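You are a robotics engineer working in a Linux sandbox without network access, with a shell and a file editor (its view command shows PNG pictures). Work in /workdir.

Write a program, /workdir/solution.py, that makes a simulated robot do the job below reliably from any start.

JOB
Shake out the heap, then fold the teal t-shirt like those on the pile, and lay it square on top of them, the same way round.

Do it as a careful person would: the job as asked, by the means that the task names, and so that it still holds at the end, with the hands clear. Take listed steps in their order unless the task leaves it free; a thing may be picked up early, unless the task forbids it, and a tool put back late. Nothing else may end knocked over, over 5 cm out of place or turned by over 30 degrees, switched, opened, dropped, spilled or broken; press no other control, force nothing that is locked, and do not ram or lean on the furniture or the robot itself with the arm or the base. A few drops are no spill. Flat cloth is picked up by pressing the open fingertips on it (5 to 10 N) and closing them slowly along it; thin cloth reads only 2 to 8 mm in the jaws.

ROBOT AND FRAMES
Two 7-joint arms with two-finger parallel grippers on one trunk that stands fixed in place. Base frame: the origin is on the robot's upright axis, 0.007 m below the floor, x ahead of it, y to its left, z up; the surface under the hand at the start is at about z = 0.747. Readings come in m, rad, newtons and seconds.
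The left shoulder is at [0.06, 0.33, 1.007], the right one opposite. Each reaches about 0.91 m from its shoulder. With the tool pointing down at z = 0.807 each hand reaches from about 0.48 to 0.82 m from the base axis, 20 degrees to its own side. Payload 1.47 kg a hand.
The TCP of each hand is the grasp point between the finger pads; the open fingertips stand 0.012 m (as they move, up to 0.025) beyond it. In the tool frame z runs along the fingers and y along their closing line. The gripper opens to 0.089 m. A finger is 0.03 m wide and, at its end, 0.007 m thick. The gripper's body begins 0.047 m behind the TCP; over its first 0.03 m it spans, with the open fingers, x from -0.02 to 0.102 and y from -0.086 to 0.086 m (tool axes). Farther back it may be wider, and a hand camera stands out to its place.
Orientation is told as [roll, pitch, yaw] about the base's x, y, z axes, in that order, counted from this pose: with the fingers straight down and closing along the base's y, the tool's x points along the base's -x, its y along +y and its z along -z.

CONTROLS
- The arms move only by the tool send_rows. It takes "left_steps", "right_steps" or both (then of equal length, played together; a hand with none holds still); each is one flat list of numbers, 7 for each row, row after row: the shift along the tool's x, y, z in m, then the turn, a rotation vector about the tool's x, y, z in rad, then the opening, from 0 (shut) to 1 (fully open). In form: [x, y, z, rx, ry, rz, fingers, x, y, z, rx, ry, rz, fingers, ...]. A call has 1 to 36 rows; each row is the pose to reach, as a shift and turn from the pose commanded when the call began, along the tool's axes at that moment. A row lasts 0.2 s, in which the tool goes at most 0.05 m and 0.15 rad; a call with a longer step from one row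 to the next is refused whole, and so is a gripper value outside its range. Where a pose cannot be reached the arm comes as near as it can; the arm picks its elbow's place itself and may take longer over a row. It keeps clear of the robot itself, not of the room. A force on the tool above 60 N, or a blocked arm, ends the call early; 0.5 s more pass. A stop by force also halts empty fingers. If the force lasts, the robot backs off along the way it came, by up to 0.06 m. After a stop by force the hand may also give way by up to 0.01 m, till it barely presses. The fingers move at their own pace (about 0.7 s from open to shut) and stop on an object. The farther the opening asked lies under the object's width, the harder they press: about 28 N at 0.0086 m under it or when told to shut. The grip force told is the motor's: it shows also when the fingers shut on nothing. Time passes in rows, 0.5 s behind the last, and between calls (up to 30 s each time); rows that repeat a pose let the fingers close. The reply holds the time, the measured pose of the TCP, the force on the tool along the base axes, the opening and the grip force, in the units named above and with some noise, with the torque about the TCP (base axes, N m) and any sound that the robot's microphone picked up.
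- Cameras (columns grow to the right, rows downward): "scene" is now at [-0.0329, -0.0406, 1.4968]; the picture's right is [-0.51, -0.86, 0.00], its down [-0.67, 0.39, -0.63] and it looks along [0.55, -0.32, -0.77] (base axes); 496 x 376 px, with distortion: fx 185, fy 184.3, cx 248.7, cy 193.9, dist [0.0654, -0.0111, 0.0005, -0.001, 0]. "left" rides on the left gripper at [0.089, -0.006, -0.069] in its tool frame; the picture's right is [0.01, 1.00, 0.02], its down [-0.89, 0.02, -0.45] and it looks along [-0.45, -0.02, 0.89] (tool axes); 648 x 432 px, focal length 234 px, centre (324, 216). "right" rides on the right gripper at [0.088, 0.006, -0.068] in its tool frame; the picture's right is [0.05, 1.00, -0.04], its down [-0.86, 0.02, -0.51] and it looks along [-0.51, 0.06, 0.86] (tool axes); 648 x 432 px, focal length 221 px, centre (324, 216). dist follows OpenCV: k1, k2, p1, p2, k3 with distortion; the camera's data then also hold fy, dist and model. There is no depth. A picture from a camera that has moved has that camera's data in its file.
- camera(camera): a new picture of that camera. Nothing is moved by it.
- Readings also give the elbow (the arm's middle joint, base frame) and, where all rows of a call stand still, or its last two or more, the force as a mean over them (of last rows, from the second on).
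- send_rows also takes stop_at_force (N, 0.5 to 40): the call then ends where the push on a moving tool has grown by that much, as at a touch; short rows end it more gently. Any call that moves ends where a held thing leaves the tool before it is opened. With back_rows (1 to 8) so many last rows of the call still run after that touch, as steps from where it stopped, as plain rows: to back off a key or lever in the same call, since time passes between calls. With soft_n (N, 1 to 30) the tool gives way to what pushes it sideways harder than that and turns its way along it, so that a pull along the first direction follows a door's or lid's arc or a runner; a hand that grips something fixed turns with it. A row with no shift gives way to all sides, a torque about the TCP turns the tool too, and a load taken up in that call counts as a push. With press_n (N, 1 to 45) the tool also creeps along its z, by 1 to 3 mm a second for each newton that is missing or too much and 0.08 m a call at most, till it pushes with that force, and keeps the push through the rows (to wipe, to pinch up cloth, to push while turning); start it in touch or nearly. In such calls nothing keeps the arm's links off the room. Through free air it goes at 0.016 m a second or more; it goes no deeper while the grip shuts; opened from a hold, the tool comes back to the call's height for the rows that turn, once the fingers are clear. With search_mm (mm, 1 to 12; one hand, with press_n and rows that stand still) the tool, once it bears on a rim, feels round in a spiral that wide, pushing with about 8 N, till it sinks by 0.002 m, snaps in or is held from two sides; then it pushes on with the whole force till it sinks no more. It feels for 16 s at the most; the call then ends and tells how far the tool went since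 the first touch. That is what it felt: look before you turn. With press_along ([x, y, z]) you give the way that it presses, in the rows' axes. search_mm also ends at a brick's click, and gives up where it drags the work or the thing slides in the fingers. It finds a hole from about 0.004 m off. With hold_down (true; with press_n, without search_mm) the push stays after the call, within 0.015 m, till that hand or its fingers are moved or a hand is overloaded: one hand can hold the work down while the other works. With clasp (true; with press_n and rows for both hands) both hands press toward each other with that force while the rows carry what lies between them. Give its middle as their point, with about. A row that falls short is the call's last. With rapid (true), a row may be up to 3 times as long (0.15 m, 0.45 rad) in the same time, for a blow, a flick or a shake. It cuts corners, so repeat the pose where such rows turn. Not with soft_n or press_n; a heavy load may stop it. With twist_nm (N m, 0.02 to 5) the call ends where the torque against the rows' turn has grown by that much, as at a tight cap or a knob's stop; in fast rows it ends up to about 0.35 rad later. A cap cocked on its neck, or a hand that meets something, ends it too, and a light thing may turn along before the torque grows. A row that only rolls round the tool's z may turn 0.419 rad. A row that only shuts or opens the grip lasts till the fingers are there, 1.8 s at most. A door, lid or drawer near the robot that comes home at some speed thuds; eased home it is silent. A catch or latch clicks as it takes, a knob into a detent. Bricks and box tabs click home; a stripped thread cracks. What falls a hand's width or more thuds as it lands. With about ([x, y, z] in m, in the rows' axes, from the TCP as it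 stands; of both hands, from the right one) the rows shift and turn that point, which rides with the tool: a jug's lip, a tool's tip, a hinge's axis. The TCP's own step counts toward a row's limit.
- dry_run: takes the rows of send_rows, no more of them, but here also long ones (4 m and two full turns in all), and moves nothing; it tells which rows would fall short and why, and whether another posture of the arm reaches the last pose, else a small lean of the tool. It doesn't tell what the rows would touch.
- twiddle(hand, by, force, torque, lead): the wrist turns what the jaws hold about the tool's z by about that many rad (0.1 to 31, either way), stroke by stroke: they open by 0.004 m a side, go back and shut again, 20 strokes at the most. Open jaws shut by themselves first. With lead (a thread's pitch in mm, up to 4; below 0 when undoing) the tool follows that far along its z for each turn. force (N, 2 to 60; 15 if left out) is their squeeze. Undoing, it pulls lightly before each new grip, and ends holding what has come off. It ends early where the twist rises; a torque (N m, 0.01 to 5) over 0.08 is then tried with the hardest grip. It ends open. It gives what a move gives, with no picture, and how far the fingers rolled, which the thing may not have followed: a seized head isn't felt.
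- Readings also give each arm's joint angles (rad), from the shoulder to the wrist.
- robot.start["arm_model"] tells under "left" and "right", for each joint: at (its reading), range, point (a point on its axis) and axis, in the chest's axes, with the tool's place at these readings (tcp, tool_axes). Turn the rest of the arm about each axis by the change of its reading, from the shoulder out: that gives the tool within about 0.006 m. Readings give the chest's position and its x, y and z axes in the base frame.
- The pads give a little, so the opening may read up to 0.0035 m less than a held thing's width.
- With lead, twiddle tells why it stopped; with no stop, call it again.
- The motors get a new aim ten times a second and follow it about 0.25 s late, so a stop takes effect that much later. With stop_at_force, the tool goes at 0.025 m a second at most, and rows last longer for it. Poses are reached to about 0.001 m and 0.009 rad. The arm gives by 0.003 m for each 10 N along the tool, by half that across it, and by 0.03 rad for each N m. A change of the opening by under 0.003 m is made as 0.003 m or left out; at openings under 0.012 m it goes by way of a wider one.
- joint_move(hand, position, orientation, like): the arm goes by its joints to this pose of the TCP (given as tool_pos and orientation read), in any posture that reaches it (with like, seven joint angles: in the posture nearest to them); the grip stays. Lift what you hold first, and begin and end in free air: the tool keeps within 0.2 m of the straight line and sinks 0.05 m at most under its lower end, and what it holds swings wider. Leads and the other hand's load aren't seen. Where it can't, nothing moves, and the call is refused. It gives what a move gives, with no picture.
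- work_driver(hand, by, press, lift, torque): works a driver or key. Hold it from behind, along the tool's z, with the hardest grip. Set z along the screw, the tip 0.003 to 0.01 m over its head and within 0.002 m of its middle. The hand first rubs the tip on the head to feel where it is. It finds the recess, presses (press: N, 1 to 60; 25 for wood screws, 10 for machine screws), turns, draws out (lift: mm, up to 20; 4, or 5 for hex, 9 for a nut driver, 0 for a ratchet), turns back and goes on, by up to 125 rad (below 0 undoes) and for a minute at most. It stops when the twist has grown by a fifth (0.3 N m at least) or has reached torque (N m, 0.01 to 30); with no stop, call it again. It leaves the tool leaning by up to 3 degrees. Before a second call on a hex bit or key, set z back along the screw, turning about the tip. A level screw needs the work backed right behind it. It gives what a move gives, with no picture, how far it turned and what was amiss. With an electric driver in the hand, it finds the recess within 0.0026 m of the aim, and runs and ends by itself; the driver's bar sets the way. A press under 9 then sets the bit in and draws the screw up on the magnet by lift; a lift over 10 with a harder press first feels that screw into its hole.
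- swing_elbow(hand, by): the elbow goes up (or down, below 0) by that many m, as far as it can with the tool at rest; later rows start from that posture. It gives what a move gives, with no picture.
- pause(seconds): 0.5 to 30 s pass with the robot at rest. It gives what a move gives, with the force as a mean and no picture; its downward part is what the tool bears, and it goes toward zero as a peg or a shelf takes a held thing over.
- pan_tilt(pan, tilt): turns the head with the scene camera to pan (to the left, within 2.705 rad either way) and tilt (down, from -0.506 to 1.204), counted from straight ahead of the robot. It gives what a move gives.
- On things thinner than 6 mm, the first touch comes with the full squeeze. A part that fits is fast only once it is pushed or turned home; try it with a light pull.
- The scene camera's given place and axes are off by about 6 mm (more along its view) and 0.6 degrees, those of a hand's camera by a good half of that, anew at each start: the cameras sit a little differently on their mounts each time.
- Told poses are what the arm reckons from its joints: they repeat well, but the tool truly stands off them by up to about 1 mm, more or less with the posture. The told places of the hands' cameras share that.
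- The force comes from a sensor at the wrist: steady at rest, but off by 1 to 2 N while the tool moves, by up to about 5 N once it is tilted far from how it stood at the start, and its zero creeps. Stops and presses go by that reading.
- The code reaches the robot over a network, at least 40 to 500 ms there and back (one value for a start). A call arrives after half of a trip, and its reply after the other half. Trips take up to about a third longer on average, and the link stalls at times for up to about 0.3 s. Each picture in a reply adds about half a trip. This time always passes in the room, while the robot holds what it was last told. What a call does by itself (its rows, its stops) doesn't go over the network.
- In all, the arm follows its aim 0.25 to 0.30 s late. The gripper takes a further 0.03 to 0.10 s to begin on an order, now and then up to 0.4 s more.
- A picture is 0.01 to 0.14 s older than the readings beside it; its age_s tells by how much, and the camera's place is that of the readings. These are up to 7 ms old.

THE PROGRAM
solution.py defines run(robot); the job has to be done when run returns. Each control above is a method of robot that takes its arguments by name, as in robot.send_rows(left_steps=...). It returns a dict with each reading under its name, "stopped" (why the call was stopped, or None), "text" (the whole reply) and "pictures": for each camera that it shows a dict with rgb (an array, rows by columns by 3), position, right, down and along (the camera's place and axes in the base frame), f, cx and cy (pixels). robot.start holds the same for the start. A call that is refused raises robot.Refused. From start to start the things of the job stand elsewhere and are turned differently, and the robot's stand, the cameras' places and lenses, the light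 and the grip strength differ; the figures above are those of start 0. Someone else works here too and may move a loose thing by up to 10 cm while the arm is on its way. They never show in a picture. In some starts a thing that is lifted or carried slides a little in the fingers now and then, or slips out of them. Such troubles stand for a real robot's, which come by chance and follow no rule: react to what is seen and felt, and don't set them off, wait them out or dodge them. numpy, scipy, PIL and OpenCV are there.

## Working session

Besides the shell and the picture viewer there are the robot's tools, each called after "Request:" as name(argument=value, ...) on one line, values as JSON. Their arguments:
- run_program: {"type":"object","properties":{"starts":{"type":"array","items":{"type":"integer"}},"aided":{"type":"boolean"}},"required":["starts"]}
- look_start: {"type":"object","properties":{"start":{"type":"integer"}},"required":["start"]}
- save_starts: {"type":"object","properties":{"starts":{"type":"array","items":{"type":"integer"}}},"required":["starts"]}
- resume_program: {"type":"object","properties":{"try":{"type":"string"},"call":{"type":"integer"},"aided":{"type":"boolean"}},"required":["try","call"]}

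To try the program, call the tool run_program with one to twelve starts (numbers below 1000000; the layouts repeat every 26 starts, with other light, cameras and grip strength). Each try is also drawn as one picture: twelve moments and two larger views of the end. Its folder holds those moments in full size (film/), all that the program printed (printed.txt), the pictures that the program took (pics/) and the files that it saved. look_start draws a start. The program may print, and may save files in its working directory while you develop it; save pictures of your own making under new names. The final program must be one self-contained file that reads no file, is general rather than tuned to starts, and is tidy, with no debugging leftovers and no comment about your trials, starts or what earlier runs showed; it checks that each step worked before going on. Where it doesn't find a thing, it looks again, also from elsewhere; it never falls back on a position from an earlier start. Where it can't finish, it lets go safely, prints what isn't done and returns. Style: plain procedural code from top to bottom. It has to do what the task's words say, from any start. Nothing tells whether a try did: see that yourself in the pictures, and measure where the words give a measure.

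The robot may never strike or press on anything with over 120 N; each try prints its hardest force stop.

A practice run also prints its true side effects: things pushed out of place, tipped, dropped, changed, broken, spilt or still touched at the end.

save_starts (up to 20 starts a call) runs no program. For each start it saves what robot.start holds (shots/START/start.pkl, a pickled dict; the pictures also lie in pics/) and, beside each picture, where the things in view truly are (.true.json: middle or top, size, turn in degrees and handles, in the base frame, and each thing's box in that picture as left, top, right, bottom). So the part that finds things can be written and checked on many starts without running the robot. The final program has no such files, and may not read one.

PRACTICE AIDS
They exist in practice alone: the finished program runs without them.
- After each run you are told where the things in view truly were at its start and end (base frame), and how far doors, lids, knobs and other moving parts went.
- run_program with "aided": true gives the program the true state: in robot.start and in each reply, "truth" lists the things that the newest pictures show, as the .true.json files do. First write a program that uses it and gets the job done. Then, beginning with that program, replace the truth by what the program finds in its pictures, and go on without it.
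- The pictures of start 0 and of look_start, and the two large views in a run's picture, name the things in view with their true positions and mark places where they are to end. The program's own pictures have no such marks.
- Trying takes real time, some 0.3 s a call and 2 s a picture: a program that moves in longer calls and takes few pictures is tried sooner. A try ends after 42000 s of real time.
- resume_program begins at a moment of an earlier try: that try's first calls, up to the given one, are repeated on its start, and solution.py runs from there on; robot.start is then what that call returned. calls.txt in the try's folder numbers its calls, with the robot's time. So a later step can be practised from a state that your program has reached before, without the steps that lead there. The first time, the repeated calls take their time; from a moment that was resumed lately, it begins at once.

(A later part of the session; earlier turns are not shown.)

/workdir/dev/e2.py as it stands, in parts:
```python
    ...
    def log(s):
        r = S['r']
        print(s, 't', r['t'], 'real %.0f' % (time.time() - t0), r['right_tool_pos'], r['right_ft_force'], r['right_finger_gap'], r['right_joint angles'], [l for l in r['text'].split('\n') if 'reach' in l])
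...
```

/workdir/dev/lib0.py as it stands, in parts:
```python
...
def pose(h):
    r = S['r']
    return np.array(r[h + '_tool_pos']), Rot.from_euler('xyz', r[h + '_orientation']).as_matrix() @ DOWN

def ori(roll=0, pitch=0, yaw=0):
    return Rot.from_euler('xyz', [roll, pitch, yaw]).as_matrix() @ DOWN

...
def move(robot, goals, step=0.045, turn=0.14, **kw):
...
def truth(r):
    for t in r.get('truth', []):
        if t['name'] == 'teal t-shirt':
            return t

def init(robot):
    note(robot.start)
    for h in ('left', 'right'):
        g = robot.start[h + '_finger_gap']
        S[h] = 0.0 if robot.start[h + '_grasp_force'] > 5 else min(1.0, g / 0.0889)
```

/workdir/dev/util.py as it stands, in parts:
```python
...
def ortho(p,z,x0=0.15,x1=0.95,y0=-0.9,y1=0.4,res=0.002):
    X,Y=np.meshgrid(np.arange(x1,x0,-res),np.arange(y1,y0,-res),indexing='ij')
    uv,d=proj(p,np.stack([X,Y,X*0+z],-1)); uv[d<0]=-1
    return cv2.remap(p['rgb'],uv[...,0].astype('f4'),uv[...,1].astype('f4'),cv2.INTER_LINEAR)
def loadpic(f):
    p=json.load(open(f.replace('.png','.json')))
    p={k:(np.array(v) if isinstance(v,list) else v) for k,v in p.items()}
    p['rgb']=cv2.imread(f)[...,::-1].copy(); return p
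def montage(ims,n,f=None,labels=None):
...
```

View /workdir/view/a.png

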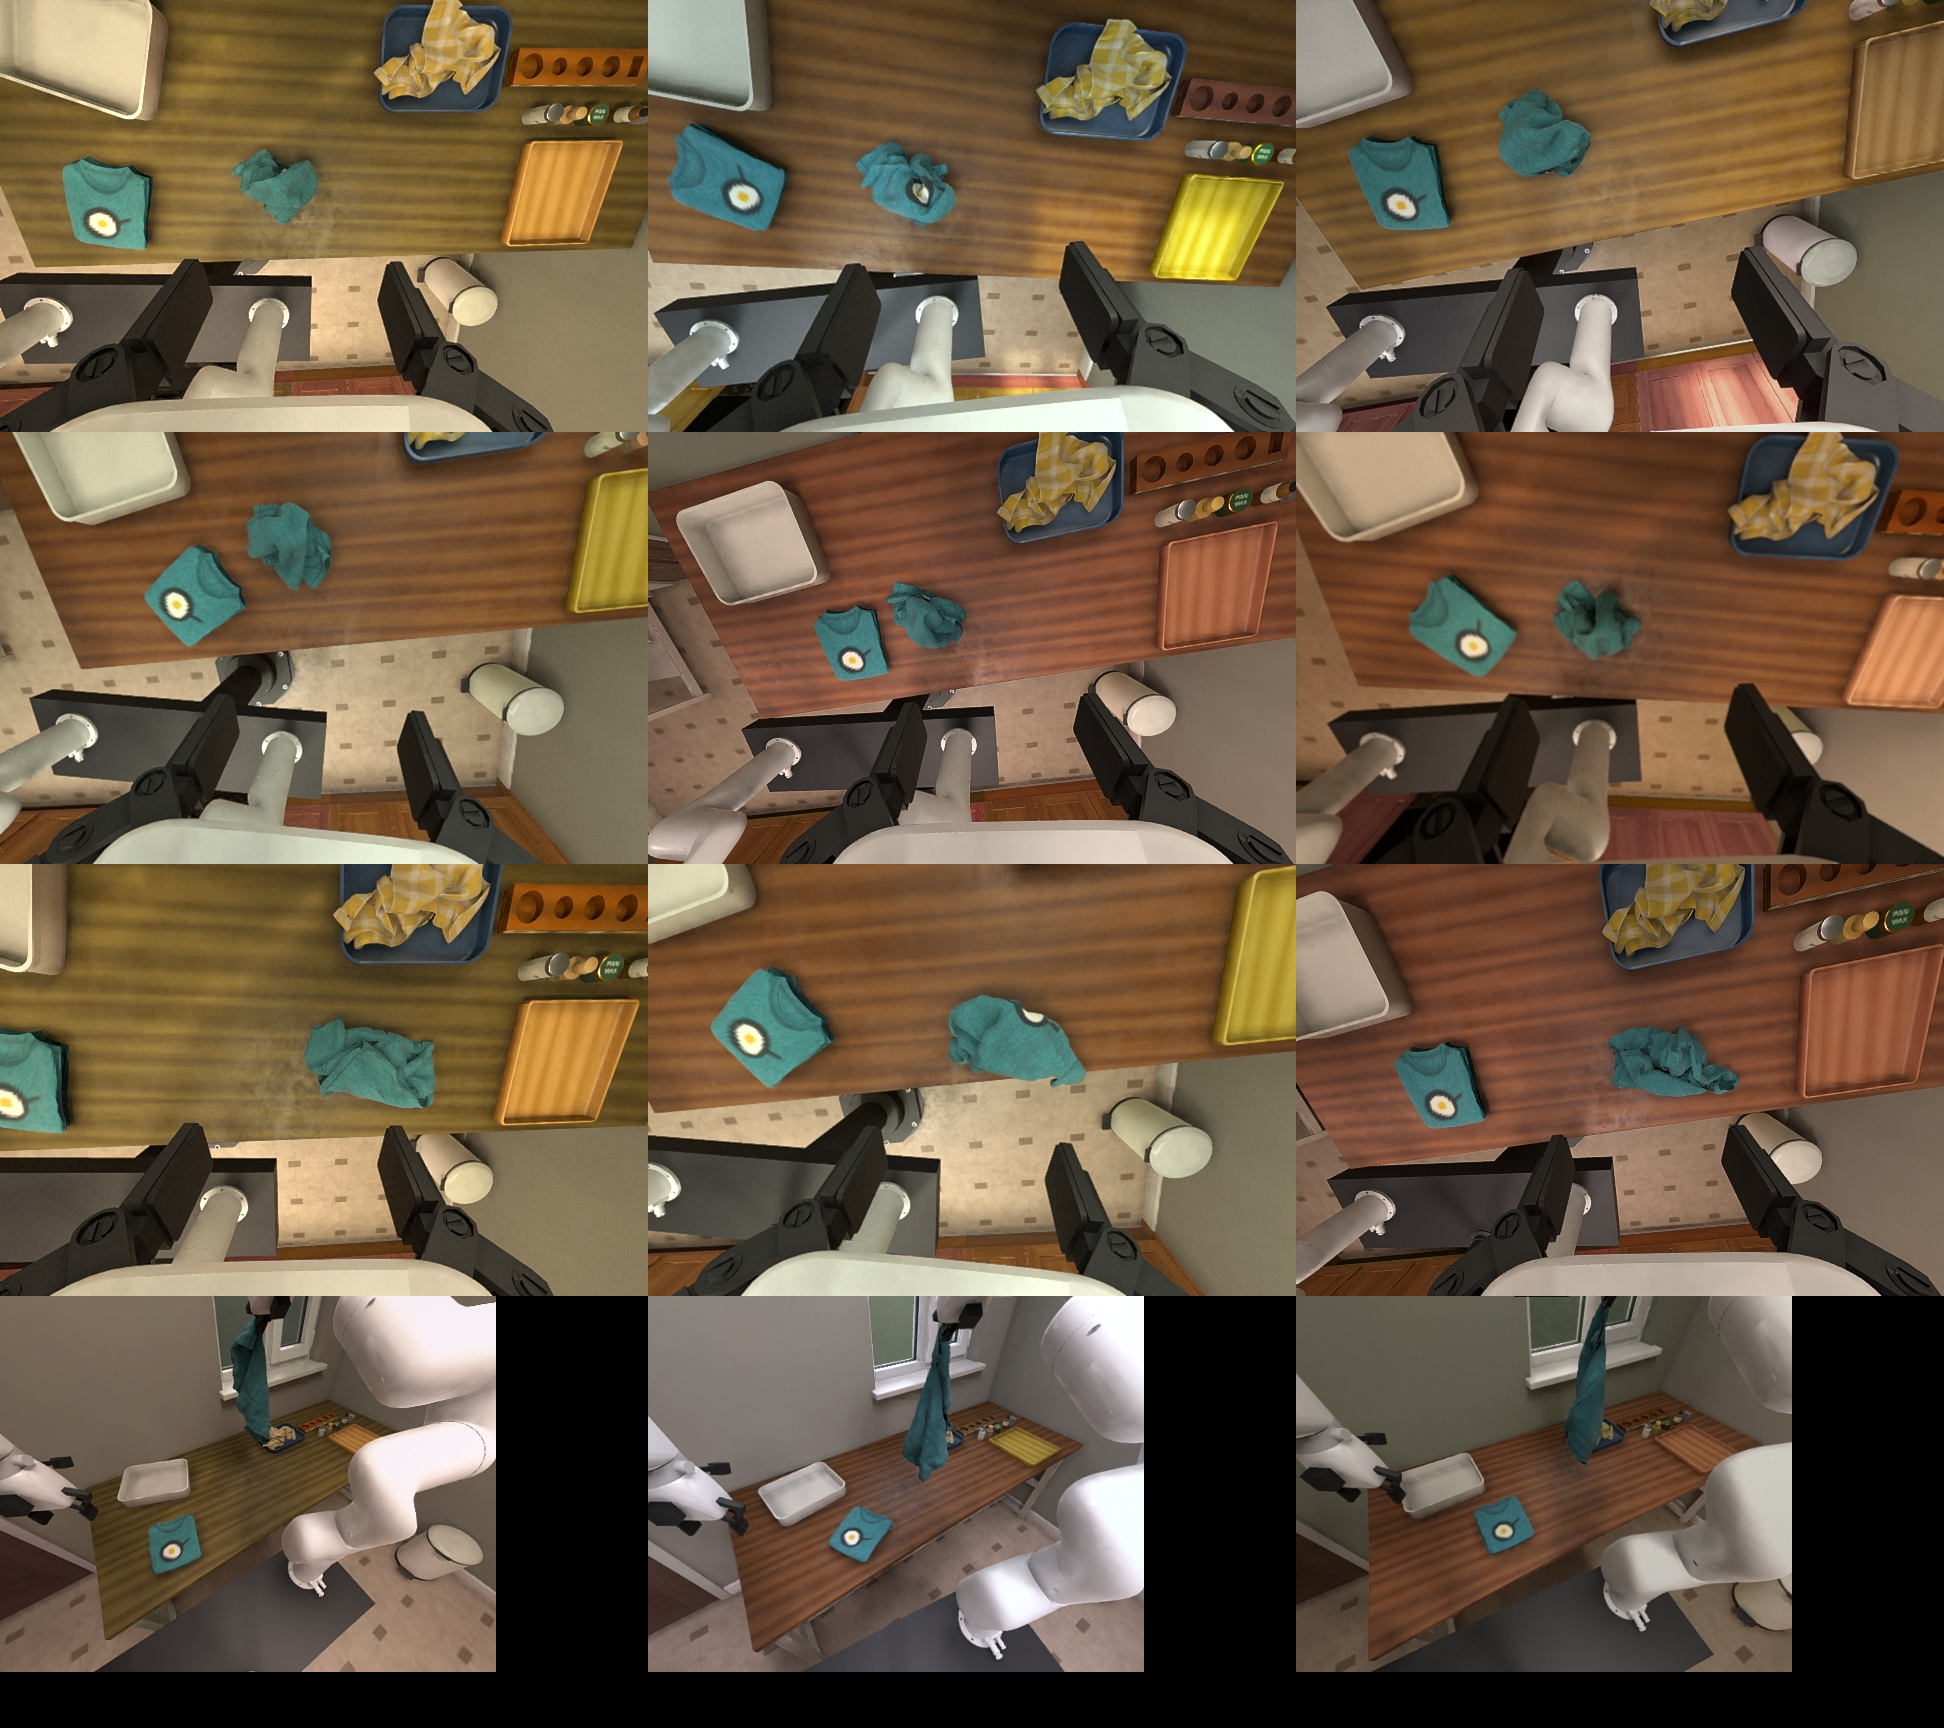

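```bash
cd /workdir; cat > dev/e3.py <<'E'

def run(robot):
    import json
    init(robot)
    json.dump(robot.start['truth'], open('truth.json', 'w'))
    move(robot, {'right': ([0.42, -0.45, 1.15], ori(yaw=1.5), 1), 'left': ([0.4, 0.2, 1.1], ori(yaw=1.5), 1)})
    move(robot, {'right': ([0.45, -0.38, 1.28], ori(0, 0.45, np.pi), 1), 'left': ([0.35, 0.3, 1.1], ori(yaw=2.9), 1)})
    robot.camera(camera='right')
    move(robot, {'right': ([0.60, -0.45, 1.22], ori(0, 0.15, np.pi), 1)})
    r = robot.camera(camera='right')
    json.dump(r['truth'], open('truth2.json', 'w'))
    c = [t for t in robot.start['truth'] if 'folded' in t['name']][0]['centre']
    move(robot, {'right': ([c[0] - 0.07, c[1], 1.02], ori(0, 0.25, np.pi), 1)})
    r = robot.camera(camera='right')
    json.dump(r['truth'], open('truth3.json', 'w'))
E
cat dev/lib0.py dev/e3.py > solution.py
```

```text
(no output)
```

Request:
run_program(starts=[26,27,28,3,4,5,6,7,34,10,11,12], aided=true)

```text
start 26: the program ran to its end; ended at 14 s after 7 calls; force stops 0; side effects: none; picture: runs/005_start26/film.png
truly, at the start (base frame, m): teal t-shirt middle [0.484, -0.367, 0.778], its own corners (two of the hem, then the upper outer ends) [[0.507, -0.301, 0.759], [0.437, -0.35, 0.761], [0.484, -0.356, 0.748], [0.517, -0.287, 0.748]], the middle of its top edge [0.487, -0.34, 0.758], 18% lying open; folded teal t-shirt middle [0.411, 0.052, 0.777]; folded teal t-shirt middle [0.418, 0.058, 0.757]; white basket middle [0.768, 0.033, 0.777], turned -107.0 degrees
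truly, at the end (base frame, m): teal t-shirt middle [0.484, -0.367, 0.778], its own corners (two of the hem, then the upper outer ends) [[0.507, -0.301, 0.759], [0.437, -0.35, 0.761], [0.484, -0.356, 0.748], [0.517, -0.287, 0.748]], the middle of its top edge [0.487, -0.34, 0.758], 18% lying open; folded teal t-shirt middle [0.411, 0.052, 0.777]; folded teal t-shirt middle [0.418, 0.058, 0.757]

start 27: the program ran to its end; ended at 15 s after 7 calls; force stops 0; side effects: none; picture: runs/005_start27/film.png
truly, at the start (base frame, m): teal t-shirt middle [0.458, -0.329, 0.783], its own corners (two of the hem, then the upper outer ends) [[0.451, -0.254, 0.749], [0.445, -0.296, 0.749], [0.455, -0.374, 0.749], [0.514, -0.23, 0.749]], the middle of its top edge [0.512, -0.347, 0.749], 20% lying open; folded teal t-shirt middle [0.511, 0.082, 0.778]; folded teal t-shirt middle [0.509, 0.09, 0.758]
truly, at the end (base frame, m): teal t-shirt middle [0.458, -0.329, 0.783], its own corners (two of the hem, then the upper outer ends) [[0.451, -0.254, 0.749], [0.445, -0.296, 0.749], [0.455, -0.374, 0.749], [0.514, -0.23, 0.749]], the middle of its top edge [0.512, -0.347, 0.749], 20% lying open; folded teal t-shirt middle [0.511, 0.082, 0.778]; folded teal t-shirt middle [0.509, 0.09, 0.758]; white basket middle [0.793, 0.06, 0.778], turned -106.0 degrees

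start 28: the program ran to its end; ended at 14 s after 7 calls; force stops 0; side effects: none; picture: runs/005_start28/film.png
truly, at the start (base frame, m): teal t-shirt middle [0.56, -0.277, 0.763], its own corners (two of the hem, then the upper outer ends) [[0.611, -0.294, 0.736], [0.56, -0.287, 0.775], [0.63, -0.228, 0.736], [0.541, -0.358, 0.736]], the middle of its top edge [0.541, -0.251, 0.737], 19% lying open; folded teal t-shirt middle [0.492, 0.071, 0.765]; folded teal t-shirt middle [0.498, 0.077, 0.745]; white basket middle [0.776, 0.144, 0.765], turned -80.0 degrees
truly, at the end (base frame, m): teal t-shirt middle [0.56, -0.277, 0.763], its own corners (two of the hem, then the upper outer ends) [[0.611, -0.294, 0.736], [0.56, -0.287, 0.775], [0.63, -0.228, 0.736], [0.541, -0.358, 0.736]], the middle of its top edge [0.541, -0.251, 0.737], 19% lying open; folded teal t-shirt middle [0.492, 0.071, 0.765]; folded teal t-shirt middle [0.498, 0.077, 0.745]; white basket middle [0.776, 0.144, 0.765], turned -80.0 degrees

start 3: the program ran to its end; ended at 5 s after 7 calls; force stops 0; side effects: none; picture: runs/005_start3/film.png
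truly, at the start (base frame, m): teal t-shirt middle [0.587, -0.277, 0.763], its own corners (two of the hem, then the upper outer ends) [[0.635, -0.3, 0.734], [0.605, -0.3, 0.744], [0.662, -0.2, 0.734], [0.564, -0.356, 0.734]], the middle of its top edge [0.558, -0.182, 0.742], 19% lying open; folded teal t-shirt middle [0.562, -0.043, 0.763]; folded teal t-shirt middle [0.564, -0.035, 0.743]
truly, at the end (base frame, m): teal t-shirt middle [0.587, -0.277, 0.763], its own corners (two of the hem, then the upper outer ends) [[0.635, -0.3, 0.734], [0.605, -0.3, 0.744], [0.662, -0.2, 0.734], [0.564, -0.356, 0.734]], the middle of its top edge [0.558, -0.182, 0.742], 19% lying open; folded teal t-shirt middle [0.562, -0.043, 0.763]; folded teal t-shirt middle [0.564, -0.035, 0.743]

start 4: the program ran to its end; ended at 14 s after 7 calls; force stops 0; side effects: none; picture: runs/005_start4/film.png
truly, at the start (base frame, m): teal t-shirt middle [0.652, -0.338, 0.765], its own corners (two of the hem, then the upper outer ends) [[0.636, -0.271, 0.735], [0.642, -0.326, 0.734], [0.562, -0.396, 0.734], [0.714, -0.272, 0.734]], the middle of its top edge [0.655, -0.433, 0.735], 20% lying open; folded teal t-shirt middle [0.506, -0.102, 0.763]; folded teal t-shirt middle [0.514, -0.102, 0.743]
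truly, at the end (base frame, m): teal t-shirt middle [0.652, -0.338, 0.765], its own corners (two of the hem, then the upper outer ends) [[0.636, -0.271, 0.735], [0.642, -0.326, 0.734], [0.562, -0.396, 0.734], [0.714, -0.272, 0.734]], the middle of its top edge [0.655, -0.433, 0.735], 20% lying open; folded teal t-shirt middle [0.506, -0.102, 0.763]; folded teal t-shirt middle [0.514, -0.102, 0.743]

start 5: the program ran to its end; ended at 12 s after 7 calls; force stops 0; side effects: none; picture: runs/005_start5/film.png
truly, at the start (base frame, m): teal t-shirt middle [0.57, -0.367, 0.771], its own corners (two of the hem, then the upper outer ends) [[0.598, -0.459, 0.746], [0.633, -0.392, 0.746], [0.67, -0.307, 0.746], [0.526, -0.439, 0.746]], the middle of its top edge [0.581, -0.284, 0.747], 20% lying open; folded teal t-shirt middle [0.432, 0.012, 0.775]; folded teal t-shirt middle [0.436, 0.02, 0.755]; white basket middle [0.788, 0.002, 0.775], turned -98.0 degrees
truly, at the end (base frame, m): teal t-shirt middle [0.57, -0.367, 0.771], its own corners (two of the hem, then the upper outer ends) [[0.598, -0.459, 0.746], [0.633, -0.392, 0.746], [0.67, -0.307, 0.746], [0.526, -0.439, 0.746]], the middle of its top edge [0.581, -0.284, 0.747], 20% lying open; folded teal t-shirt middle [0.432, 0.012, 0.775]; folded teal t-shirt middle [0.436, 0.02, 0.755]

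start 6: the program ran to its end; ended at 11 s after 7 calls; force stops 0; side effects: none; picture: runs/005_start6/film.png
truly, at the start (base frame, m): teal t-shirt middle [0.467, -0.402, 0.775], its own corners (two of the hem, then the upper outer ends) [[0.447, -0.47, 0.748], [0.498, -0.446, 0.749], [0.586, -0.387, 0.749], [0.399, -0.471, 0.748]], the middle of its top edge [0.494, -0.358, 0.748], 22% lying open; folded teal t-shirt middle [0.496, -0.008, 0.777]; folded teal t-shirt middle [0.501, -0.001, 0.757]; white basket middle [0.83, -0.104, 0.777], turned -80.0 degrees
truly, at the end (base frame, m): teal t-shirt middle [0.467, -0.402, 0.775], its own corners (two of the hem, then the upper outer ends) [[0.447, -0.47, 0.748], [0.498, -0.446, 0.749], [0.586, -0.387, 0.749], [0.399, -0.471, 0.748]], the middle of its top edge [0.494, -0.358, 0.748], 22% lying open; folded teal t-shirt middle [0.496, -0.008, 0.777]; folded teal t-shirt middle [0.501, -0.001, 0.757]

start 7: the program ran to its end; ended at 16 s after 7 calls; force stops 0; side effects: none; picture: runs/005_start7/film.png
truly, at the start (base frame, m): teal t-shirt middle [0.478, -0.383, 0.782], its own corners (two of the hem, then the upper outer ends) [[0.477, -0.428, 0.75], [0.487, -0.395, 0.75], [0.573, -0.35, 0.749], [0.435, -0.462, 0.749]], the middle of its top edge [0.482, -0.342, 0.75], 18% lying open; folded teal t-shirt middle [0.432, -0.035, 0.778]; folded teal t-shirt middle [0.44, -0.033, 0.758]
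truly, at the end (base frame, m): teal t-shirt middle [0.478, -0.383, 0.782], its own corners (two of the hem, then the upper outer ends) [[0.477, -0.428, 0.75], [0.487, -0.395, 0.75], [0.573, -0.35, 0.749], [0.435, -0.462, 0.749]], the middle of its top edge [0.482, -0.342, 0.75], 18% lying open; folded teal t-shirt middle [0.432, -0.035, 0.778]; folded teal t-shirt middle [0.44, -0.033, 0.758]

start 34: the program ran to its end; ended at 13 s after 7 calls; force stops 0; side effects: none; picture: runs/005_start34/film.png
truly, at the start (base frame, m): teal t-shirt middle [0.513, -0.286, 0.763], its own corners (two of the hem, then the upper outer ends) [[0.467, -0.309, 0.733], [0.514, -0.278, 0.746], [0.437, -0.356, 0.732], [0.595, -0.217, 0.732]], the middle of its top edge [0.531, -0.381, 0.733], 21% lying open; folded teal t-shirt middle [0.449, -0.048, 0.761]; folded teal t-shirt middle [0.454, -0.041, 0.741]; white basket middle [0.731, 0.144, 0.761], turned -81.0 degrees
truly, at the end (base frame, m): teal t-shirt middle [0.513, -0.286, 0.763], its own corners (two of the hem, then the upper outer ends) [[0.467, -0.309, 0.733], [0.514, -0.278, 0.746], [0.437, -0.356, 0.732], [0.595, -0.217, 0.732]], the middle of its top edge [0.531, -0.381, 0.733], 21% lying open; folded teal t-shirt middle [0.449, -0.048, 0.761]; folded teal t-shirt middle [0.454, -0.041, 0.741]

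start 10: the program ran to its end; ended at 15 s after 7 calls; force stops 0; side effects: none; picture: runs/005_start10/film.png
truly, at the start (base frame, m): teal t-shirt middle [0.506, -0.367, 0.777], its own corners (two of the hem, then the upper outer ends) [[0.508, -0.317, 0.746], [0.503, -0.36, 0.759], [0.414, -0.419, 0.746], [0.603, -0.326, 0.746]], the middle of its top edge [0.497, -0.477, 0.751], 22% lying open; folded teal t-shirt middle [0.424, 0.019, 0.774]; folded teal t-shirt middle [0.427, 0.027, 0.754]
truly, at the end (base frame, m): teal t-shirt middle [0.506, -0.367, 0.777], its own corners (two of the hem, then the upper outer ends) [[0.508, -0.317, 0.746], [0.503, -0.36, 0.759], [0.414, -0.419, 0.746], [0.603, -0.326, 0.746]], the middle of its top edge [0.497, -0.477, 0.751], 22% lying open; folded teal t-shirt middle [0.424, 0.019, 0.774]; folded teal t-shirt middle [0.427, 0.027, 0.754]

start 11: the program ran to its end; ended at 12 s after 7 calls; force stops 0; side effects: none; picture: runs/005_start11/film.png
truly, at the start (base frame, m): teal t-shirt middle [0.484, -0.421, 0.776], its own corners (two of the hem, then the upper outer ends) [[0.463, -0.385, 0.741], [0.481, -0.385, 0.758], [0.462, -0.47, 0.74], [0.552, -0.372, 0.74]], the middle of its top edge [0.518, -0.467, 0.741], 18% lying open; folded teal t-shirt middle [0.429, -0.067, 0.769]; folded teal t-shirt middle [0.433, -0.059, 0.749]
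truly, at the end (base frame, m): teal t-shirt middle [0.484, -0.421, 0.776], its own corners (two of the hem, then the upper outer ends) [[0.463, -0.385, 0.741], [0.481, -0.385, 0.758], [0.462, -0.47, 0.74], [0.552, -0.372, 0.74]], the middle of its top edge [0.518, -0.467, 0.741], 18% lying open; folded teal t-shirt middle [0.429, -0.067, 0.769]; folded teal t-shirt middle [0.433, -0.059, 0.749]

start 12: the program ran to its end; ended at 14 s after 7 calls; force stops 0; side effects: none; picture: runs/005_start12/film.png
truly, at the start (base frame, m): teal t-shirt middle [0.556, -0.262, 0.769], its own corners (two of the hem, then the upper outer ends) [[0.583, -0.281, 0.735], [0.569, -0.252, 0.735], [0.491, -0.194, 0.734], [0.523, -0.358, 0.734]], the middle of its top edge [0.474, -0.268, 0.735], 20% lying open; folded teal t-shirt middle [0.478, 0.154, 0.763]; folded teal t-shirt middle [0.47, 0.158, 0.743]
truly, at the end (base frame, m): teal t-shirt middle [0.556, -0.262, 0.769], its own corners (two of the hem, then the upper outer ends) [[0.583, -0.281, 0.735], [0.569, -0.252, 0.735], [0.491, -0.194, 0.734], [0.523, -0.358, 0.734]], the middle of its top edge [0.474, -0.268, 0.735], 20% lying open; folded teal t-shirt middle [0.478, 0.154, 0.763]; folded teal t-shirt middle [0.47, 0.158, 0.743]
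```

```bash
cd /workdir; cat runs/005_start3/printed.txt; cat > dev/a.py <<'E'
from util import *
ims=[];L=[]
for d in sorted(glob.glob('runs/005_*')):
    f=sorted(glob.glob(d+'/pics/*_right.png'))
    z=[t for t in json.load(open(d+'/truth.json')) if 'folded' in t['name']][0]['top_z']-.041
    res=.0033
    im=ortho(loadpic(f[1]),z,.15,1.15,-1.15,.4,res)
    px=lambda x,y:(int((.4-y)/res),int((1.15-x)/res))
    for r in (.72,.84): cv2.circle(im,px(.06,.33),int(r/res),(0,255,0),1)
    for r in (.72,.84): cv2.circle(im,px(.06,-.33),int(r/res),(255,0,255),1)
    for x in np.arange(.2,1.1,.1):
        for y in np.arange(-1.1,.4,.1): cv2.circle(im,px(x,y),1,(255,255,255),-1)
    ims.append(im);L.append(d[-7:])
montage(ims,3,'view/a.png',L)
E
python3 dev/a.py
```

```text
(no output)
```

View /workdir/view/a.png

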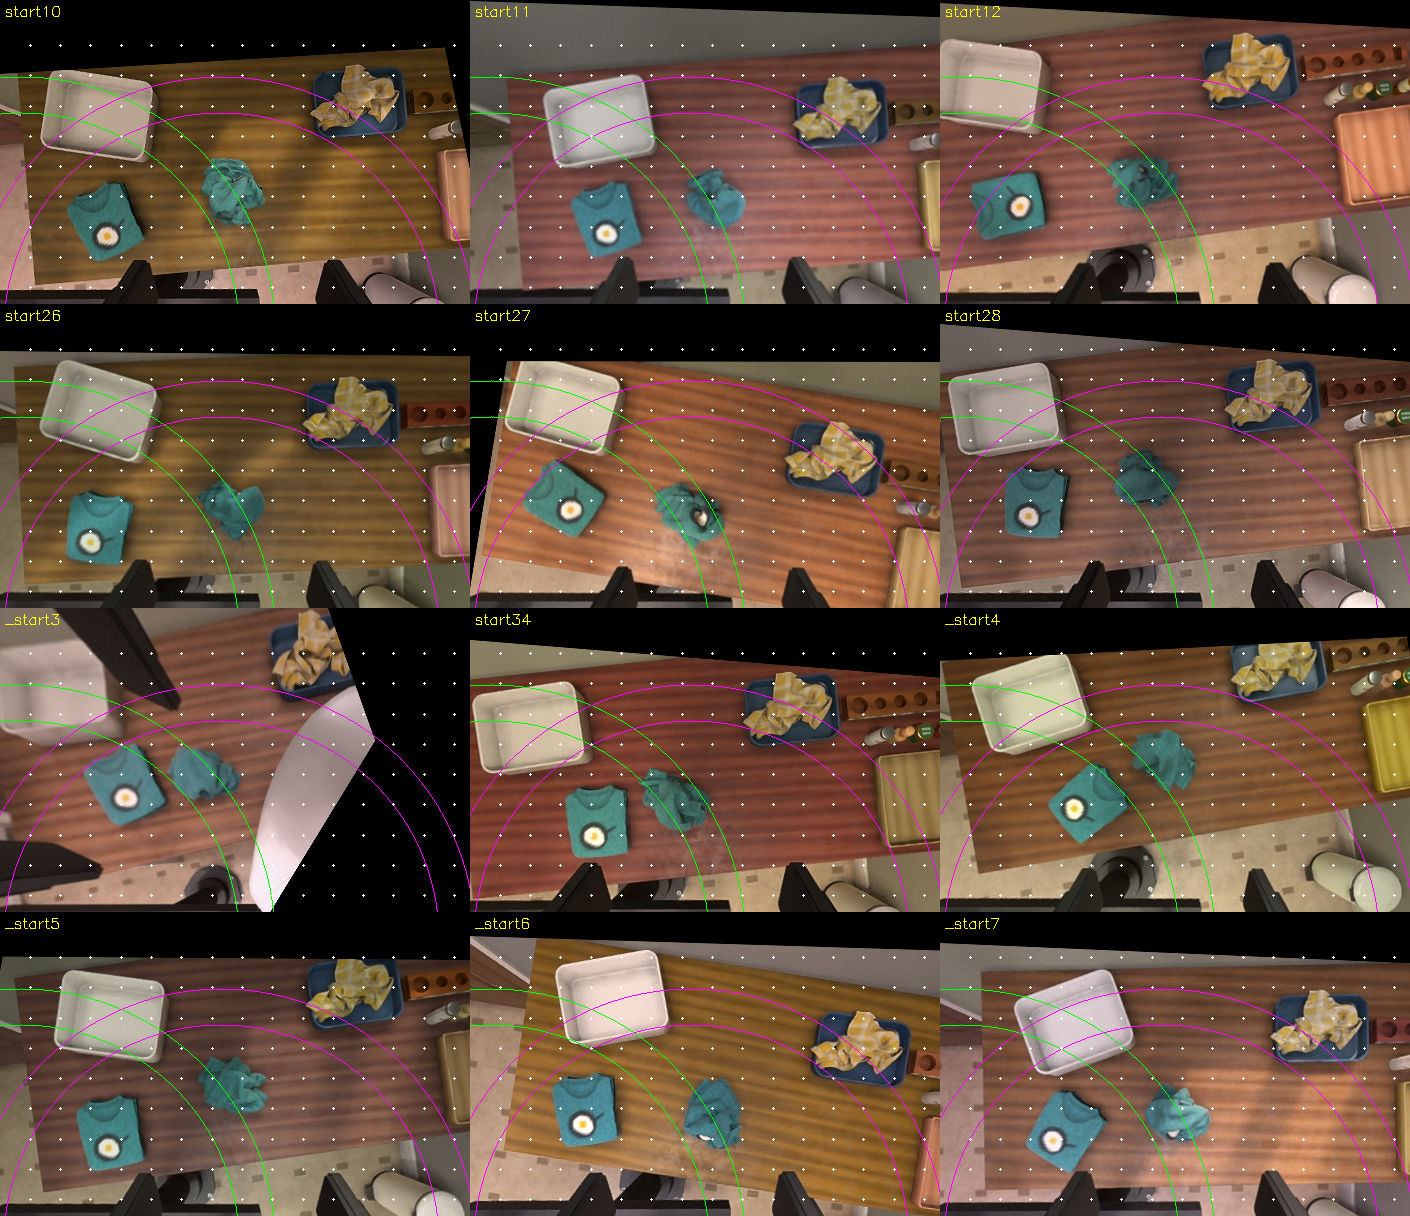

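```bash
cd /workdir; python3 -c "
import pickle
for s in range(13):
    S=pickle.load(open(f'shots/{s}/start.pkl','rb')); print(s,S['left_joint angles'],S['right_joint angles'])
"; cat runs/005_start3/calls.txt; cat > dev/a.py <<'E'
from util import *
ims=[];L=[]
for d in sorted(glob.glob('runs/005_*')):
    if d.endswith('t3'): continue
    f=sorted(glob.glob(d+'/pics/*_right.png'))
    z=[t for t in json.load(open(d+'/truth.json')) if 'folded' in t['name']][0]['top_z']-.041
    res=.002
    im=ortho(loadpic(f[1]),z,.15,1.15,-1.15,.4,res)
    im=cv2.resize(im,None,fx=.5,fy=.5,interpolation=cv2.INTER_AREA)
    l=np.log(cv2.GaussianBlur(im.astype('f4'),(0,0),1.0)+12)
    g=lambda a:np.hypot(cv2.Sobel(a,-1,1,0),cv2.Sobel(a,-1,0,1))/8
    lum=g(l.mean(2)); ch=np.hypot(g(l[...,0]-l[...,1]),g(l[...,2]-l[...,1]))
    o=im//3; o[lum>.055,0]=255; o[ch>.03,1]=255
    ims.append(o);L.append(d[-7:])
montage(ims,4,'view/a.png',L)
E
python3 dev/a.py
```

```text
0 [0.803, 0.086, 0.061, 1.695, -0.005, 1.361, -2.276] [-1.007, -0.524, 0.51, 2.138, 0.248, 1.471, 2.562]
1 [0.675, 0.065, 0.178, 1.655, -0.012, 1.424, -2.286] [-1.257, -0.414, 0.771, 2.053, 0.288, 1.401, 2.562]
2 [0.593, 0.199, 0.138, 1.702, -0.03, 1.243, -2.403] [-1.239, -0.405, 0.684, 2.072, 0.255, 1.396, 2.499]
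3 [0.616, 0.271, 0.161, 1.684, -0.045, 1.19, -2.353] [0.983, -1.004, -0.475, 2.592, -0.396, 1.504, -2.4]
4 [0.75, 0.075, 0.105, 1.588, -0.007, 1.478, -2.286] [-0.962, -0.754, 0.386, 2.477, 0.265, 1.389, 2.421]
5 [0.668, 0.288, 0.119, 1.635, -0.037, 1.22, -2.344] [-1.15, -0.653, 0.492, 2.114, 0.291, 1.62, 2.41]
6 [0.536, 0.251, 0.248, 1.611, -0.063, 1.288, -2.349] [-1.089, -0.403, 0.433, 1.983, 0.166, 1.527, 2.447]
7 [0.661, 0.079, 0.204, 1.695, -0.016, 1.37, -2.272] [-0.997, -0.66, 0.469, 2.135, 0.281, 1.611, 2.538]
8 [0.641, 0.291, 0.154, 1.658, -0.047, 1.196, -2.339] [-1.147, -0.6, 0.482, 2.117, 0.264, 1.571, 2.403]
9 [0.456, 0.307, 0.29, 1.47, -0.089, 1.377, -2.393] [-1.365, -0.468, 0.775, 2.131, 0.328, 1.368, 2.426]
10 [0.745, 0.152, 0.171, 1.51, -0.026, 1.484, -2.225] [-1.222, -0.368, 0.726, 2.021, 0.244, 1.407, 2.573]
11 [0.803, 0.086, 0.063, 1.682, -0.005, 1.374, -2.274] [-1.368, -0.466, 0.794, 1.929, 0.326, 1.555, 2.505]
12 [0.49, 0.234, 0.272, 1.724, -0.068, 1.194, -2.365] [-1.208, -0.339, 0.784, 2.152, 0.25, 1.244, 2.606]
1 2.6 s send_rows
2 3.4 s send_rows
3 3.5 s camera
4 4.3 s send_rows
5 4.3 s camera
6 5.2 s send_rows
7 5.2 s camera
```

View /workdir/view/a.png

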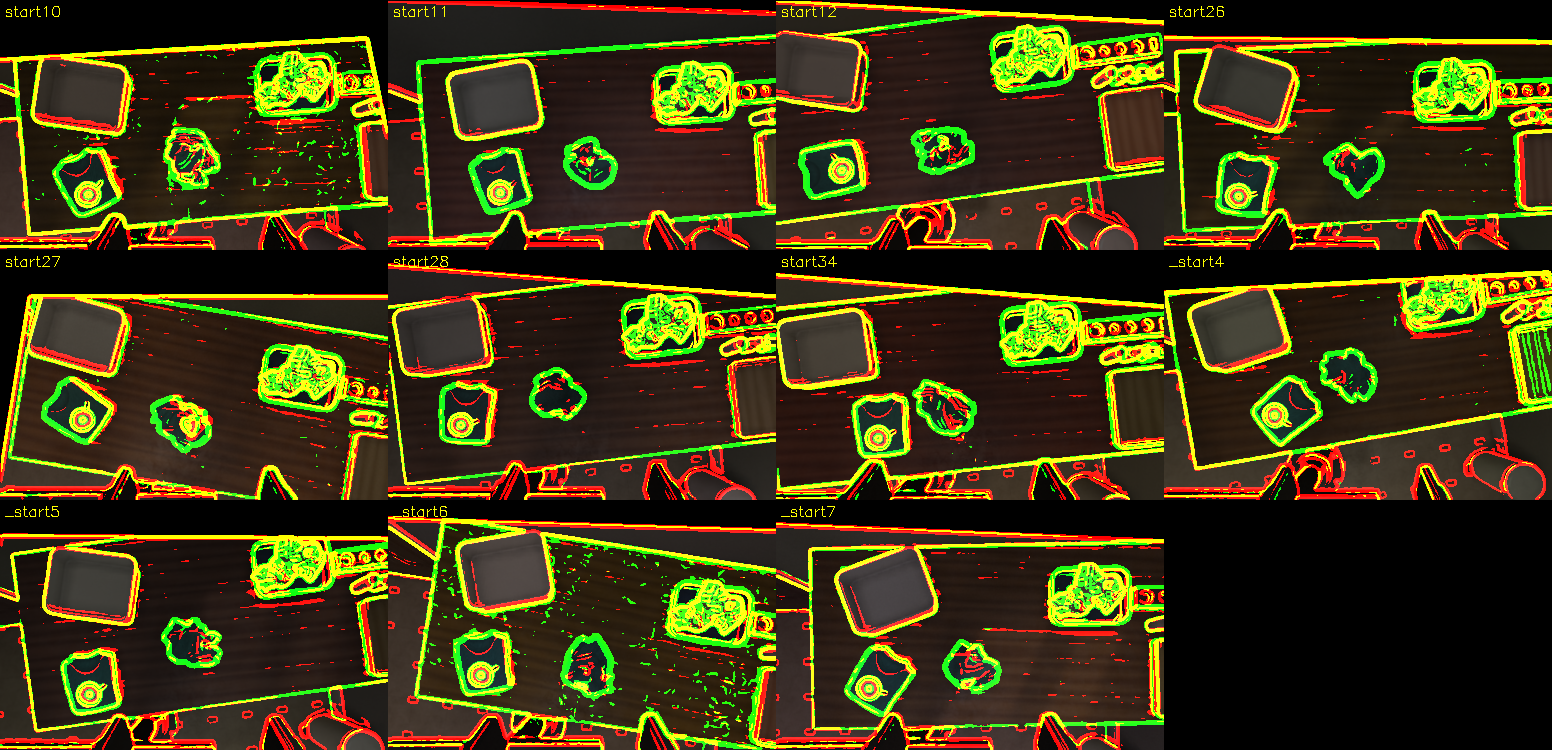

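```bash
cd /workdir; mkdir -p src; cat > src/10_motion.py <<'E'
"""Shake out a heaped t-shirt, fold it like those on the pile and lay it on top of them."""
from types import SimpleNamespace

import cv2
import numpy as np
from scipy import ndimage, optimize
from scipy.spatial import cKDTree
from scipy.spatial.transform import Rotation

HANDS = ("left", "right")
SHOULDER = {"left": np.array([0.06, 0.33, 1.007]), "right": np.array([0.06, -0.33, 1.007])}
WRIST_REACH, WRIST_OFFSET, HAND_LENGTH = 0.649, 0.076, 0.247
FULL_GAP = 0.089
NOMINAL_TABLE = 0.747
FINGERS_DOWN = np.diag([1.0, -1.0, -1.0])
REST = {"left": (0.40, 0.25, 1.12), "right": (0.42, -0.50, 1.15)}


class Unfinished(Exception):
    """The job cannot go on."""


# ---------------------------------------------------------------- geometry

def unit(v):
    return np.asarray(v, float) / max(np.linalg.norm(v), 1e-9)


def heading(v):
    return float(np.arctan2(v[1], v[0]))


def ray(angle):
    return np.array([np.cos(angle), np.sin(angle)])


def left_of(v):
    return np.array([-v[1], v[0]])


def wrap(angle, period=2 * np.pi):
    return (angle + period / 2) % period - period / 2


def turned(points, angle):
    c, s = np.cos(angle), np.sin(angle)
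    return np.asarray(points) @ np.array([[c, s], [-s, c]])


# ---------------------------------------------------------------- arm motion
# A pose is [x, y, z, yaw, tilt about x, tilt about y, finger gap]; yaw is the heading of the tool's x.

def axes(pose):
    tilt = Rotation.from_rotvec([pose[4], pose[5], 0])
    return (tilt * Rotation.from_euler("z", pose[3])).as_matrix() @ FINGERS_DOWN


def where(job, hand):
    measured = Rotation.from_euler("xyz", job.reply[hand + "_orientation"]).as_matrix() @ np.diag([-1.0, 1, -1])
    tilt = unit(np.cross([0, 0, -1], measured[:, 2])) * np.arccos(np.clip(-measured[2, 2], -1, 1))
    yaw = heading(Rotation.from_rotvec(-tilt).apply(measured[:, 0]))
    yaw = job.yaw[hand] + wrap(yaw - job.yaw[hand])
    return np.array([*job.reply[hand + "_tool_pos"], yaw, *tilt[:2], job.gap[hand]])


def spare_reach(hand, point, lean, tilt):
    """How far the arm is from being stretched, with the fingers tilted toward the direction `lean`."""
    tilt = np.asarray(tilt, float)[..., None]
    along = np.sin(tilt) * np.array([*lean, 0]) + np.cos(tilt) * np.array([0, 0, -1])
    wrist = np.asarray(point) - HAND_LENGTH * along - SHOULDER[hand]
    axial = (wrist * along).sum(-1)
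    radial = np.sqrt(np.maximum((wrist ** 2).sum(-1) - axial ** 2, 0))
    return WRIST_REACH - np.hypot(axial, radial - WRIST_OFFSET)


def pose_at(hand, point, yaw, gap, level=False, tilt=None):
    """The pose at a point, tilted no more than the reach needs; `level` keeps both fingertips equally high."""
    lean = unit(np.asarray(point[:2]) - SHOULDER[hand][:2])
    if level or tilt is not None:
        lean = ray(yaw) * (1 if tilt is not None or ray(yaw) @ lean > 0 else -1)
    if tilt is None:
        tilts = np.linspace(0, 1.3, 40)
        tilt = tilts[np.argmax(np.minimum(spare_reach(hand, point, lean, tilts), 0.02) - 0.01 * tilts)]
    return np.array([*point, yaw, *(-tilt * left_of(lean)), gap])


def easy_yaw(hand, point, yaw):
    """Of the two yaws with the same closing line, the one in the middle of the wrist's range."""
    outward = heading(np.asarray(point[:2]) - SHOULDER[hand][:2])
    return outward + wrap(yaw - outward, np.pi)


def changed(pose, shift=(0, 0, 0), gap=None):
    return np.array([*(pose[:3] + shift), *pose[3:6], pose[6] if gap is None else gap])


def play(job, paths, **options):
    """Send one pose per row; tells whether all rows were played."""
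    count = len(next(iter(paths.values())))
    for first in range(0, count, 36):
        steps = {}
        for hand, path in paths.items():
            here = where(job, hand)
            frame = axes(here)
            steps[hand + "_steps"] = [
                float(value) for pose in path[first:first + 36] for value in (
                    *(frame.T @ (pose[:3] - here[:3])),
                    *Rotation.from_matrix(frame.T @ axes(pose)).as_rotvec(),
                    np.clip(pose[6] / FULL_GAP, 0, 1))]
        job.reply = job.robot.send_rows(**steps, **options)
        cut = bool(job.reply["stopped"]) or "out of reach" in job.reply["text"]
        for hand, path in paths.items():
            rows = np.array(path[first:first + 36])[::-1]
            last = np.argmin(np.linalg.norm(rows[:, :3] - job.reply[hand + "_tool_pos"], axis=1)) if cut else 0
            job.yaw[hand], job.gap[hand] = rows[last, 3], rows[last, 6]
        log_move(job, paths, options)  #D
        if cut:
            return False
    return True


def glide(job, routes, step=0.045, **options):
    """Move through waypoints, the hands in step with each other, starting and ending softly."""
    routes = {hand: np.array([where(job, hand), *route]) for hand, route in routes.items()}
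    legs = np.array([np.diff(route, axis=0) for route in routes.values()])
    rows = np.max([np.linalg.norm(legs[..., :3], axis=2) / step,
                   (np.abs(legs[..., 3]) + np.linalg.norm(legs[..., 4:6], axis=2)) / 0.14,
                   np.abs(legs[..., 6]) / 0.025], axis=(0, 1))
    marks = np.concatenate([[0], np.cumsum(np.maximum(np.ceil(rows), 1))])
    times = np.unique([0.4, *np.arange(1, marks[-1] + 1), marks[-1] - 0.4])
    paths = {hand: np.array([np.interp(times, marks, column) for column in route.T]).T
             for hand, route in routes.items()}
    return play(job, paths, **options)


def unwind(job, hand):
    """Bring an empty hand to its resting place, elbow up and wrist in the middle of its range."""
    outward = heading(np.array(REST[hand]) - SHOULDER[hand])
    posture = [outward if hand == "right" else -outward, -0.4, 0, 2.0, 0, 1.5, 0]
    job.reply = job.robot.joint_move(hand=hand, position=list(REST[hand]),
                                     orientation=[0.0, 0.0, float(wrap(np.pi + outward))], like=posture)
    job.yaw[hand] = outward
    log_move(job, {hand: [where(job, hand)]}, {"joint": 1})  #D


def tip_drop(pose):
    """How far the lowest corner of the fingertips lies under the TCP."""
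    length = np.interp(pose[6], [0, 0.022, 0.044, 0.067, 0.089], [0.0255, 0.0265, 0.025, 0.021, 0.0135])
    tilt = np.hypot(pose[4], pose[5])
    return length * np.cos(tilt) + 0.012 * np.sin(tilt)


def tips_at(pose, height):
    return changed(pose, (0, 0, height + tip_drop(pose) - pose[2]))


def holds(job, hand):
    return job.gap[hand] == 0 and job.reply[hand + "_finger_gap"] > 0.0009

E
cat > src/20_vision.py <<'E'

# ---------------------------------------------------------------- seeing
# Pictures are redrawn onto a map of the table, whose columns run along x and whose rows run along y.

CELL = 0.002
MAP_ORIGIN = np.array([0.10, -1.15])
MAP_SHAPE = (800, 500)


def to_cells(points):
    return (np.asarray(points) - MAP_ORIGIN) / CELL


def from_cells(cells):
    return np.asarray(cells) * CELL + MAP_ORIGIN


def map_points():
    return from_cells(np.dstack(np.meshgrid(np.arange(MAP_SHAPE[1]), np.arange(MAP_SHAPE[0]))))


def points_of(mask):
    return from_cells(np.argwhere(mask)[:, ::-1])


def sample(field, points):
    cells = np.rint(to_cells(points)).astype(int)
    return field[np.clip(cells[..., 1], 0, MAP_SHAPE[0] - 1), np.clip(cells[..., 0], 0, MAP_SHAPE[1] - 1)]


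def depth_in(mask):
    return cv2.distanceTransform(np.pad(mask, 1).astype(np.uint8), cv2.DIST_L2, 5)[1:-1, 1:-1] * CELL


def distance_to(mask):
    return np.minimum(cv2.distanceTransform((~mask).astype(np.uint8), cv2.DIST_L2, 5), 1e4) * CELL


def grown(mask, radius):
    return distance_to(mask) <= radius


def opened(mask, radius):
    return grown(depth_in(mask) > radius, radius) & mask


def area(mask):
    return mask.sum() * CELL ** 2


def pieces(mask, least=0.0):
    """The connected parts of a mask, largest first."""
    count, labels, stats, _ = cv2.connectedComponentsWithStats(mask.astype(np.uint8))
    order = sorted(range(1, count), key=lambda k: -stats[k, cv2.CC_STAT_AREA])
    return [labels == k for k in order if stats[k, cv2.CC_STAT_AREA] * CELL ** 2 > least]


def outline(mask):
    contours = cv2.findContours(mask.astype(np.uint8), cv2.RETR_EXTERNAL, cv2.CHAIN_APPROX_NONE)[0]
    return from_cells(max(contours, key=len)[:, 0])


def filled(polygon):
    corners = np.rint(to_cells(polygon)).astype(np.int32)
    return cv2.fillPoly(np.zeros(MAP_SHAPE, np.uint8), [corners], 1) > 0


def hull(mask):
    return filled(cv2.convexHull(points_of(mask).astype(np.float32))[:, 0])


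def pixels(picture, points):
    offset = np.asarray(points) - picture["position"]
    depth = np.maximum(offset @ picture["along"], 1e-3)
    x, y = offset @ picture["right"] / depth, offset @ picture["down"] / depth
    k1, k2 = picture.get("dist", (0, 0))[:2]
    square = np.minimum(x * x + y * y, 3)
    bulge = 1 + k1 * square + k2 * square ** 2
    return np.stack([picture["cx"] + picture["f"] * x * bulge,
                     picture["cy"] + picture.get("fy", picture["f"]) * y * bulge], -1).astype(np.float32)


def unhidden(picture, pose):
    """The pixels of a hand's picture that its own gripper does not cover."""
    clear = np.ones(picture["rgb"].shape[:2], np.uint8)
    clear[int(picture["cy"] + 0.62 * picture["f"]):] = 0
    half = pose[6] / 2
    for side in (-1, 1):
        finger = np.array([(x, side * y, z) for x in (-0.02, 0.02) for y, z in (
            (half - 0.005, 0.02), (half + 0.013, 0.02), (half - 0.005, -0.05), (half + 0.04, -0.05))])
        shape = cv2.convexHull(pixels(picture, pose[:3] + finger @ axes(pose).T))
        cv2.fillConvexPoly(clear, shape.astype(np.int32), 0)
    return clear


def redraw(picture, points):
    """The picture's colours at a grid of points in the room, and which of them it shows."""
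    spots = pixels(picture, points)
    clear = picture.get("clear", np.ones(picture["rgb"].shape[:2], np.uint8))
    colours = cv2.remap(np.ascontiguousarray(picture["rgb"]), spots, None, cv2.INTER_LINEAR,
                        borderMode=cv2.BORDER_REPLICATE)
    return colours.astype(np.float32), cv2.remap(clear, spots, None, cv2.INTER_NEAREST) > 0


def from_above(picture, height):
    return redraw(picture, np.dstack([map_points(), np.full(MAP_SHAPE, height)]))


def teal(colours):
    red, green, blue = np.moveaxis(cv2.GaussianBlur(colours, (0, 0), 0.8), -1, 0)
    total = red + green + blue + 10
    return ((green - red) / total > 0.04) & ((blue - red) / total > 0) & (blue - red < 2.2 * (green - red))


def bare_table(colours, seen, cloth):
    """The stretch of table top round the cloth, up to the sharp edges of other things and of the table."""
    smooth = cv2.GaussianBlur(colours, (0, 0), 2.2) + 12
    shares = smooth / smooth.sum(2, keepdims=True)
    light = np.log(smooth.sum(2))
    tint = np.sqrt(sum((slope ** 2).sum(2) for slope in np.gradient(shares, axis=(0, 1))))
    slopes = np.dstack(np.gradient(light))
    around = grown(cloth, 0.08) & ~grown(cloth, 0.02) & seen
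    plain = slopes[around & (tint < 2 * np.median(tint[around]))]
    spread, directions = np.linalg.eigh(np.cov(plain.T))
    shade = np.linalg.norm(slopes @ directions / np.maximum(5 * np.sqrt(spread), 0.02), axis=2)
    edges = np.zeros(MAP_SHAPE, bool)
    for piece in pieces((tint > max(0.0022, 3.5 * np.median(tint[around]))) | (shade > 1), 0.0005):
        edges |= piece
    inner = pieces(depth_in(seen & ~edges & ~cloth) > 0.02, 0.01)
    return grown(max(inner, key=lambda piece: (piece & around).sum()), 0.026) if inner else None

E
cat > dev/t_survey.py <<'E'
from util import *
exec(open('src/10_motion.py').read()+open('src/20_vision.py').read())
ims=[];L=[]
for d in sorted(glob.glob('runs/00[45]_*')):
    if d.endswith('t3'): continue
    f=sorted(glob.glob(d+'/pics/*_right.png'))
    s=int(d.split('start')[1])%26
    z=[t for t in json.load(open(f'shots/{s}/pics/000_scene.true.json'))['things'] if 'folded' in t['name']][0]['top_z']-.041
    p=loadpic(f[1])
    po=pose_at('right',[.45,-.38,1.28],0,.089,tilt=.45) if '005' in d else pose_at('right',[.5,-.45,1.25],0,.089,tilt=.25)
    p['clear']=unhidden(p,po)
    c,seen=from_above(p,z)
    cl=np.any([ndimage.binary_fill_holes(q) for q in pieces(teal(c)&seen,.008)],0)
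    b=bare_table(c,seen,cl)
    o=c.copy(); o[~seen]*=.3; o[b,1]+=60; o[teal(c),2]=255
    ims.append(cv2.resize(o.clip(0,255).astype('u1').transpose(1,0,2)[::-1,::-1],None,fx=.4,fy=.4,interpolation=cv2.INTER_AREA));L.append(d[-7:])
montage(ims,5,'view/a.png',L)
E
python3 dev/t_survey.py
```

```text
(no output)
```

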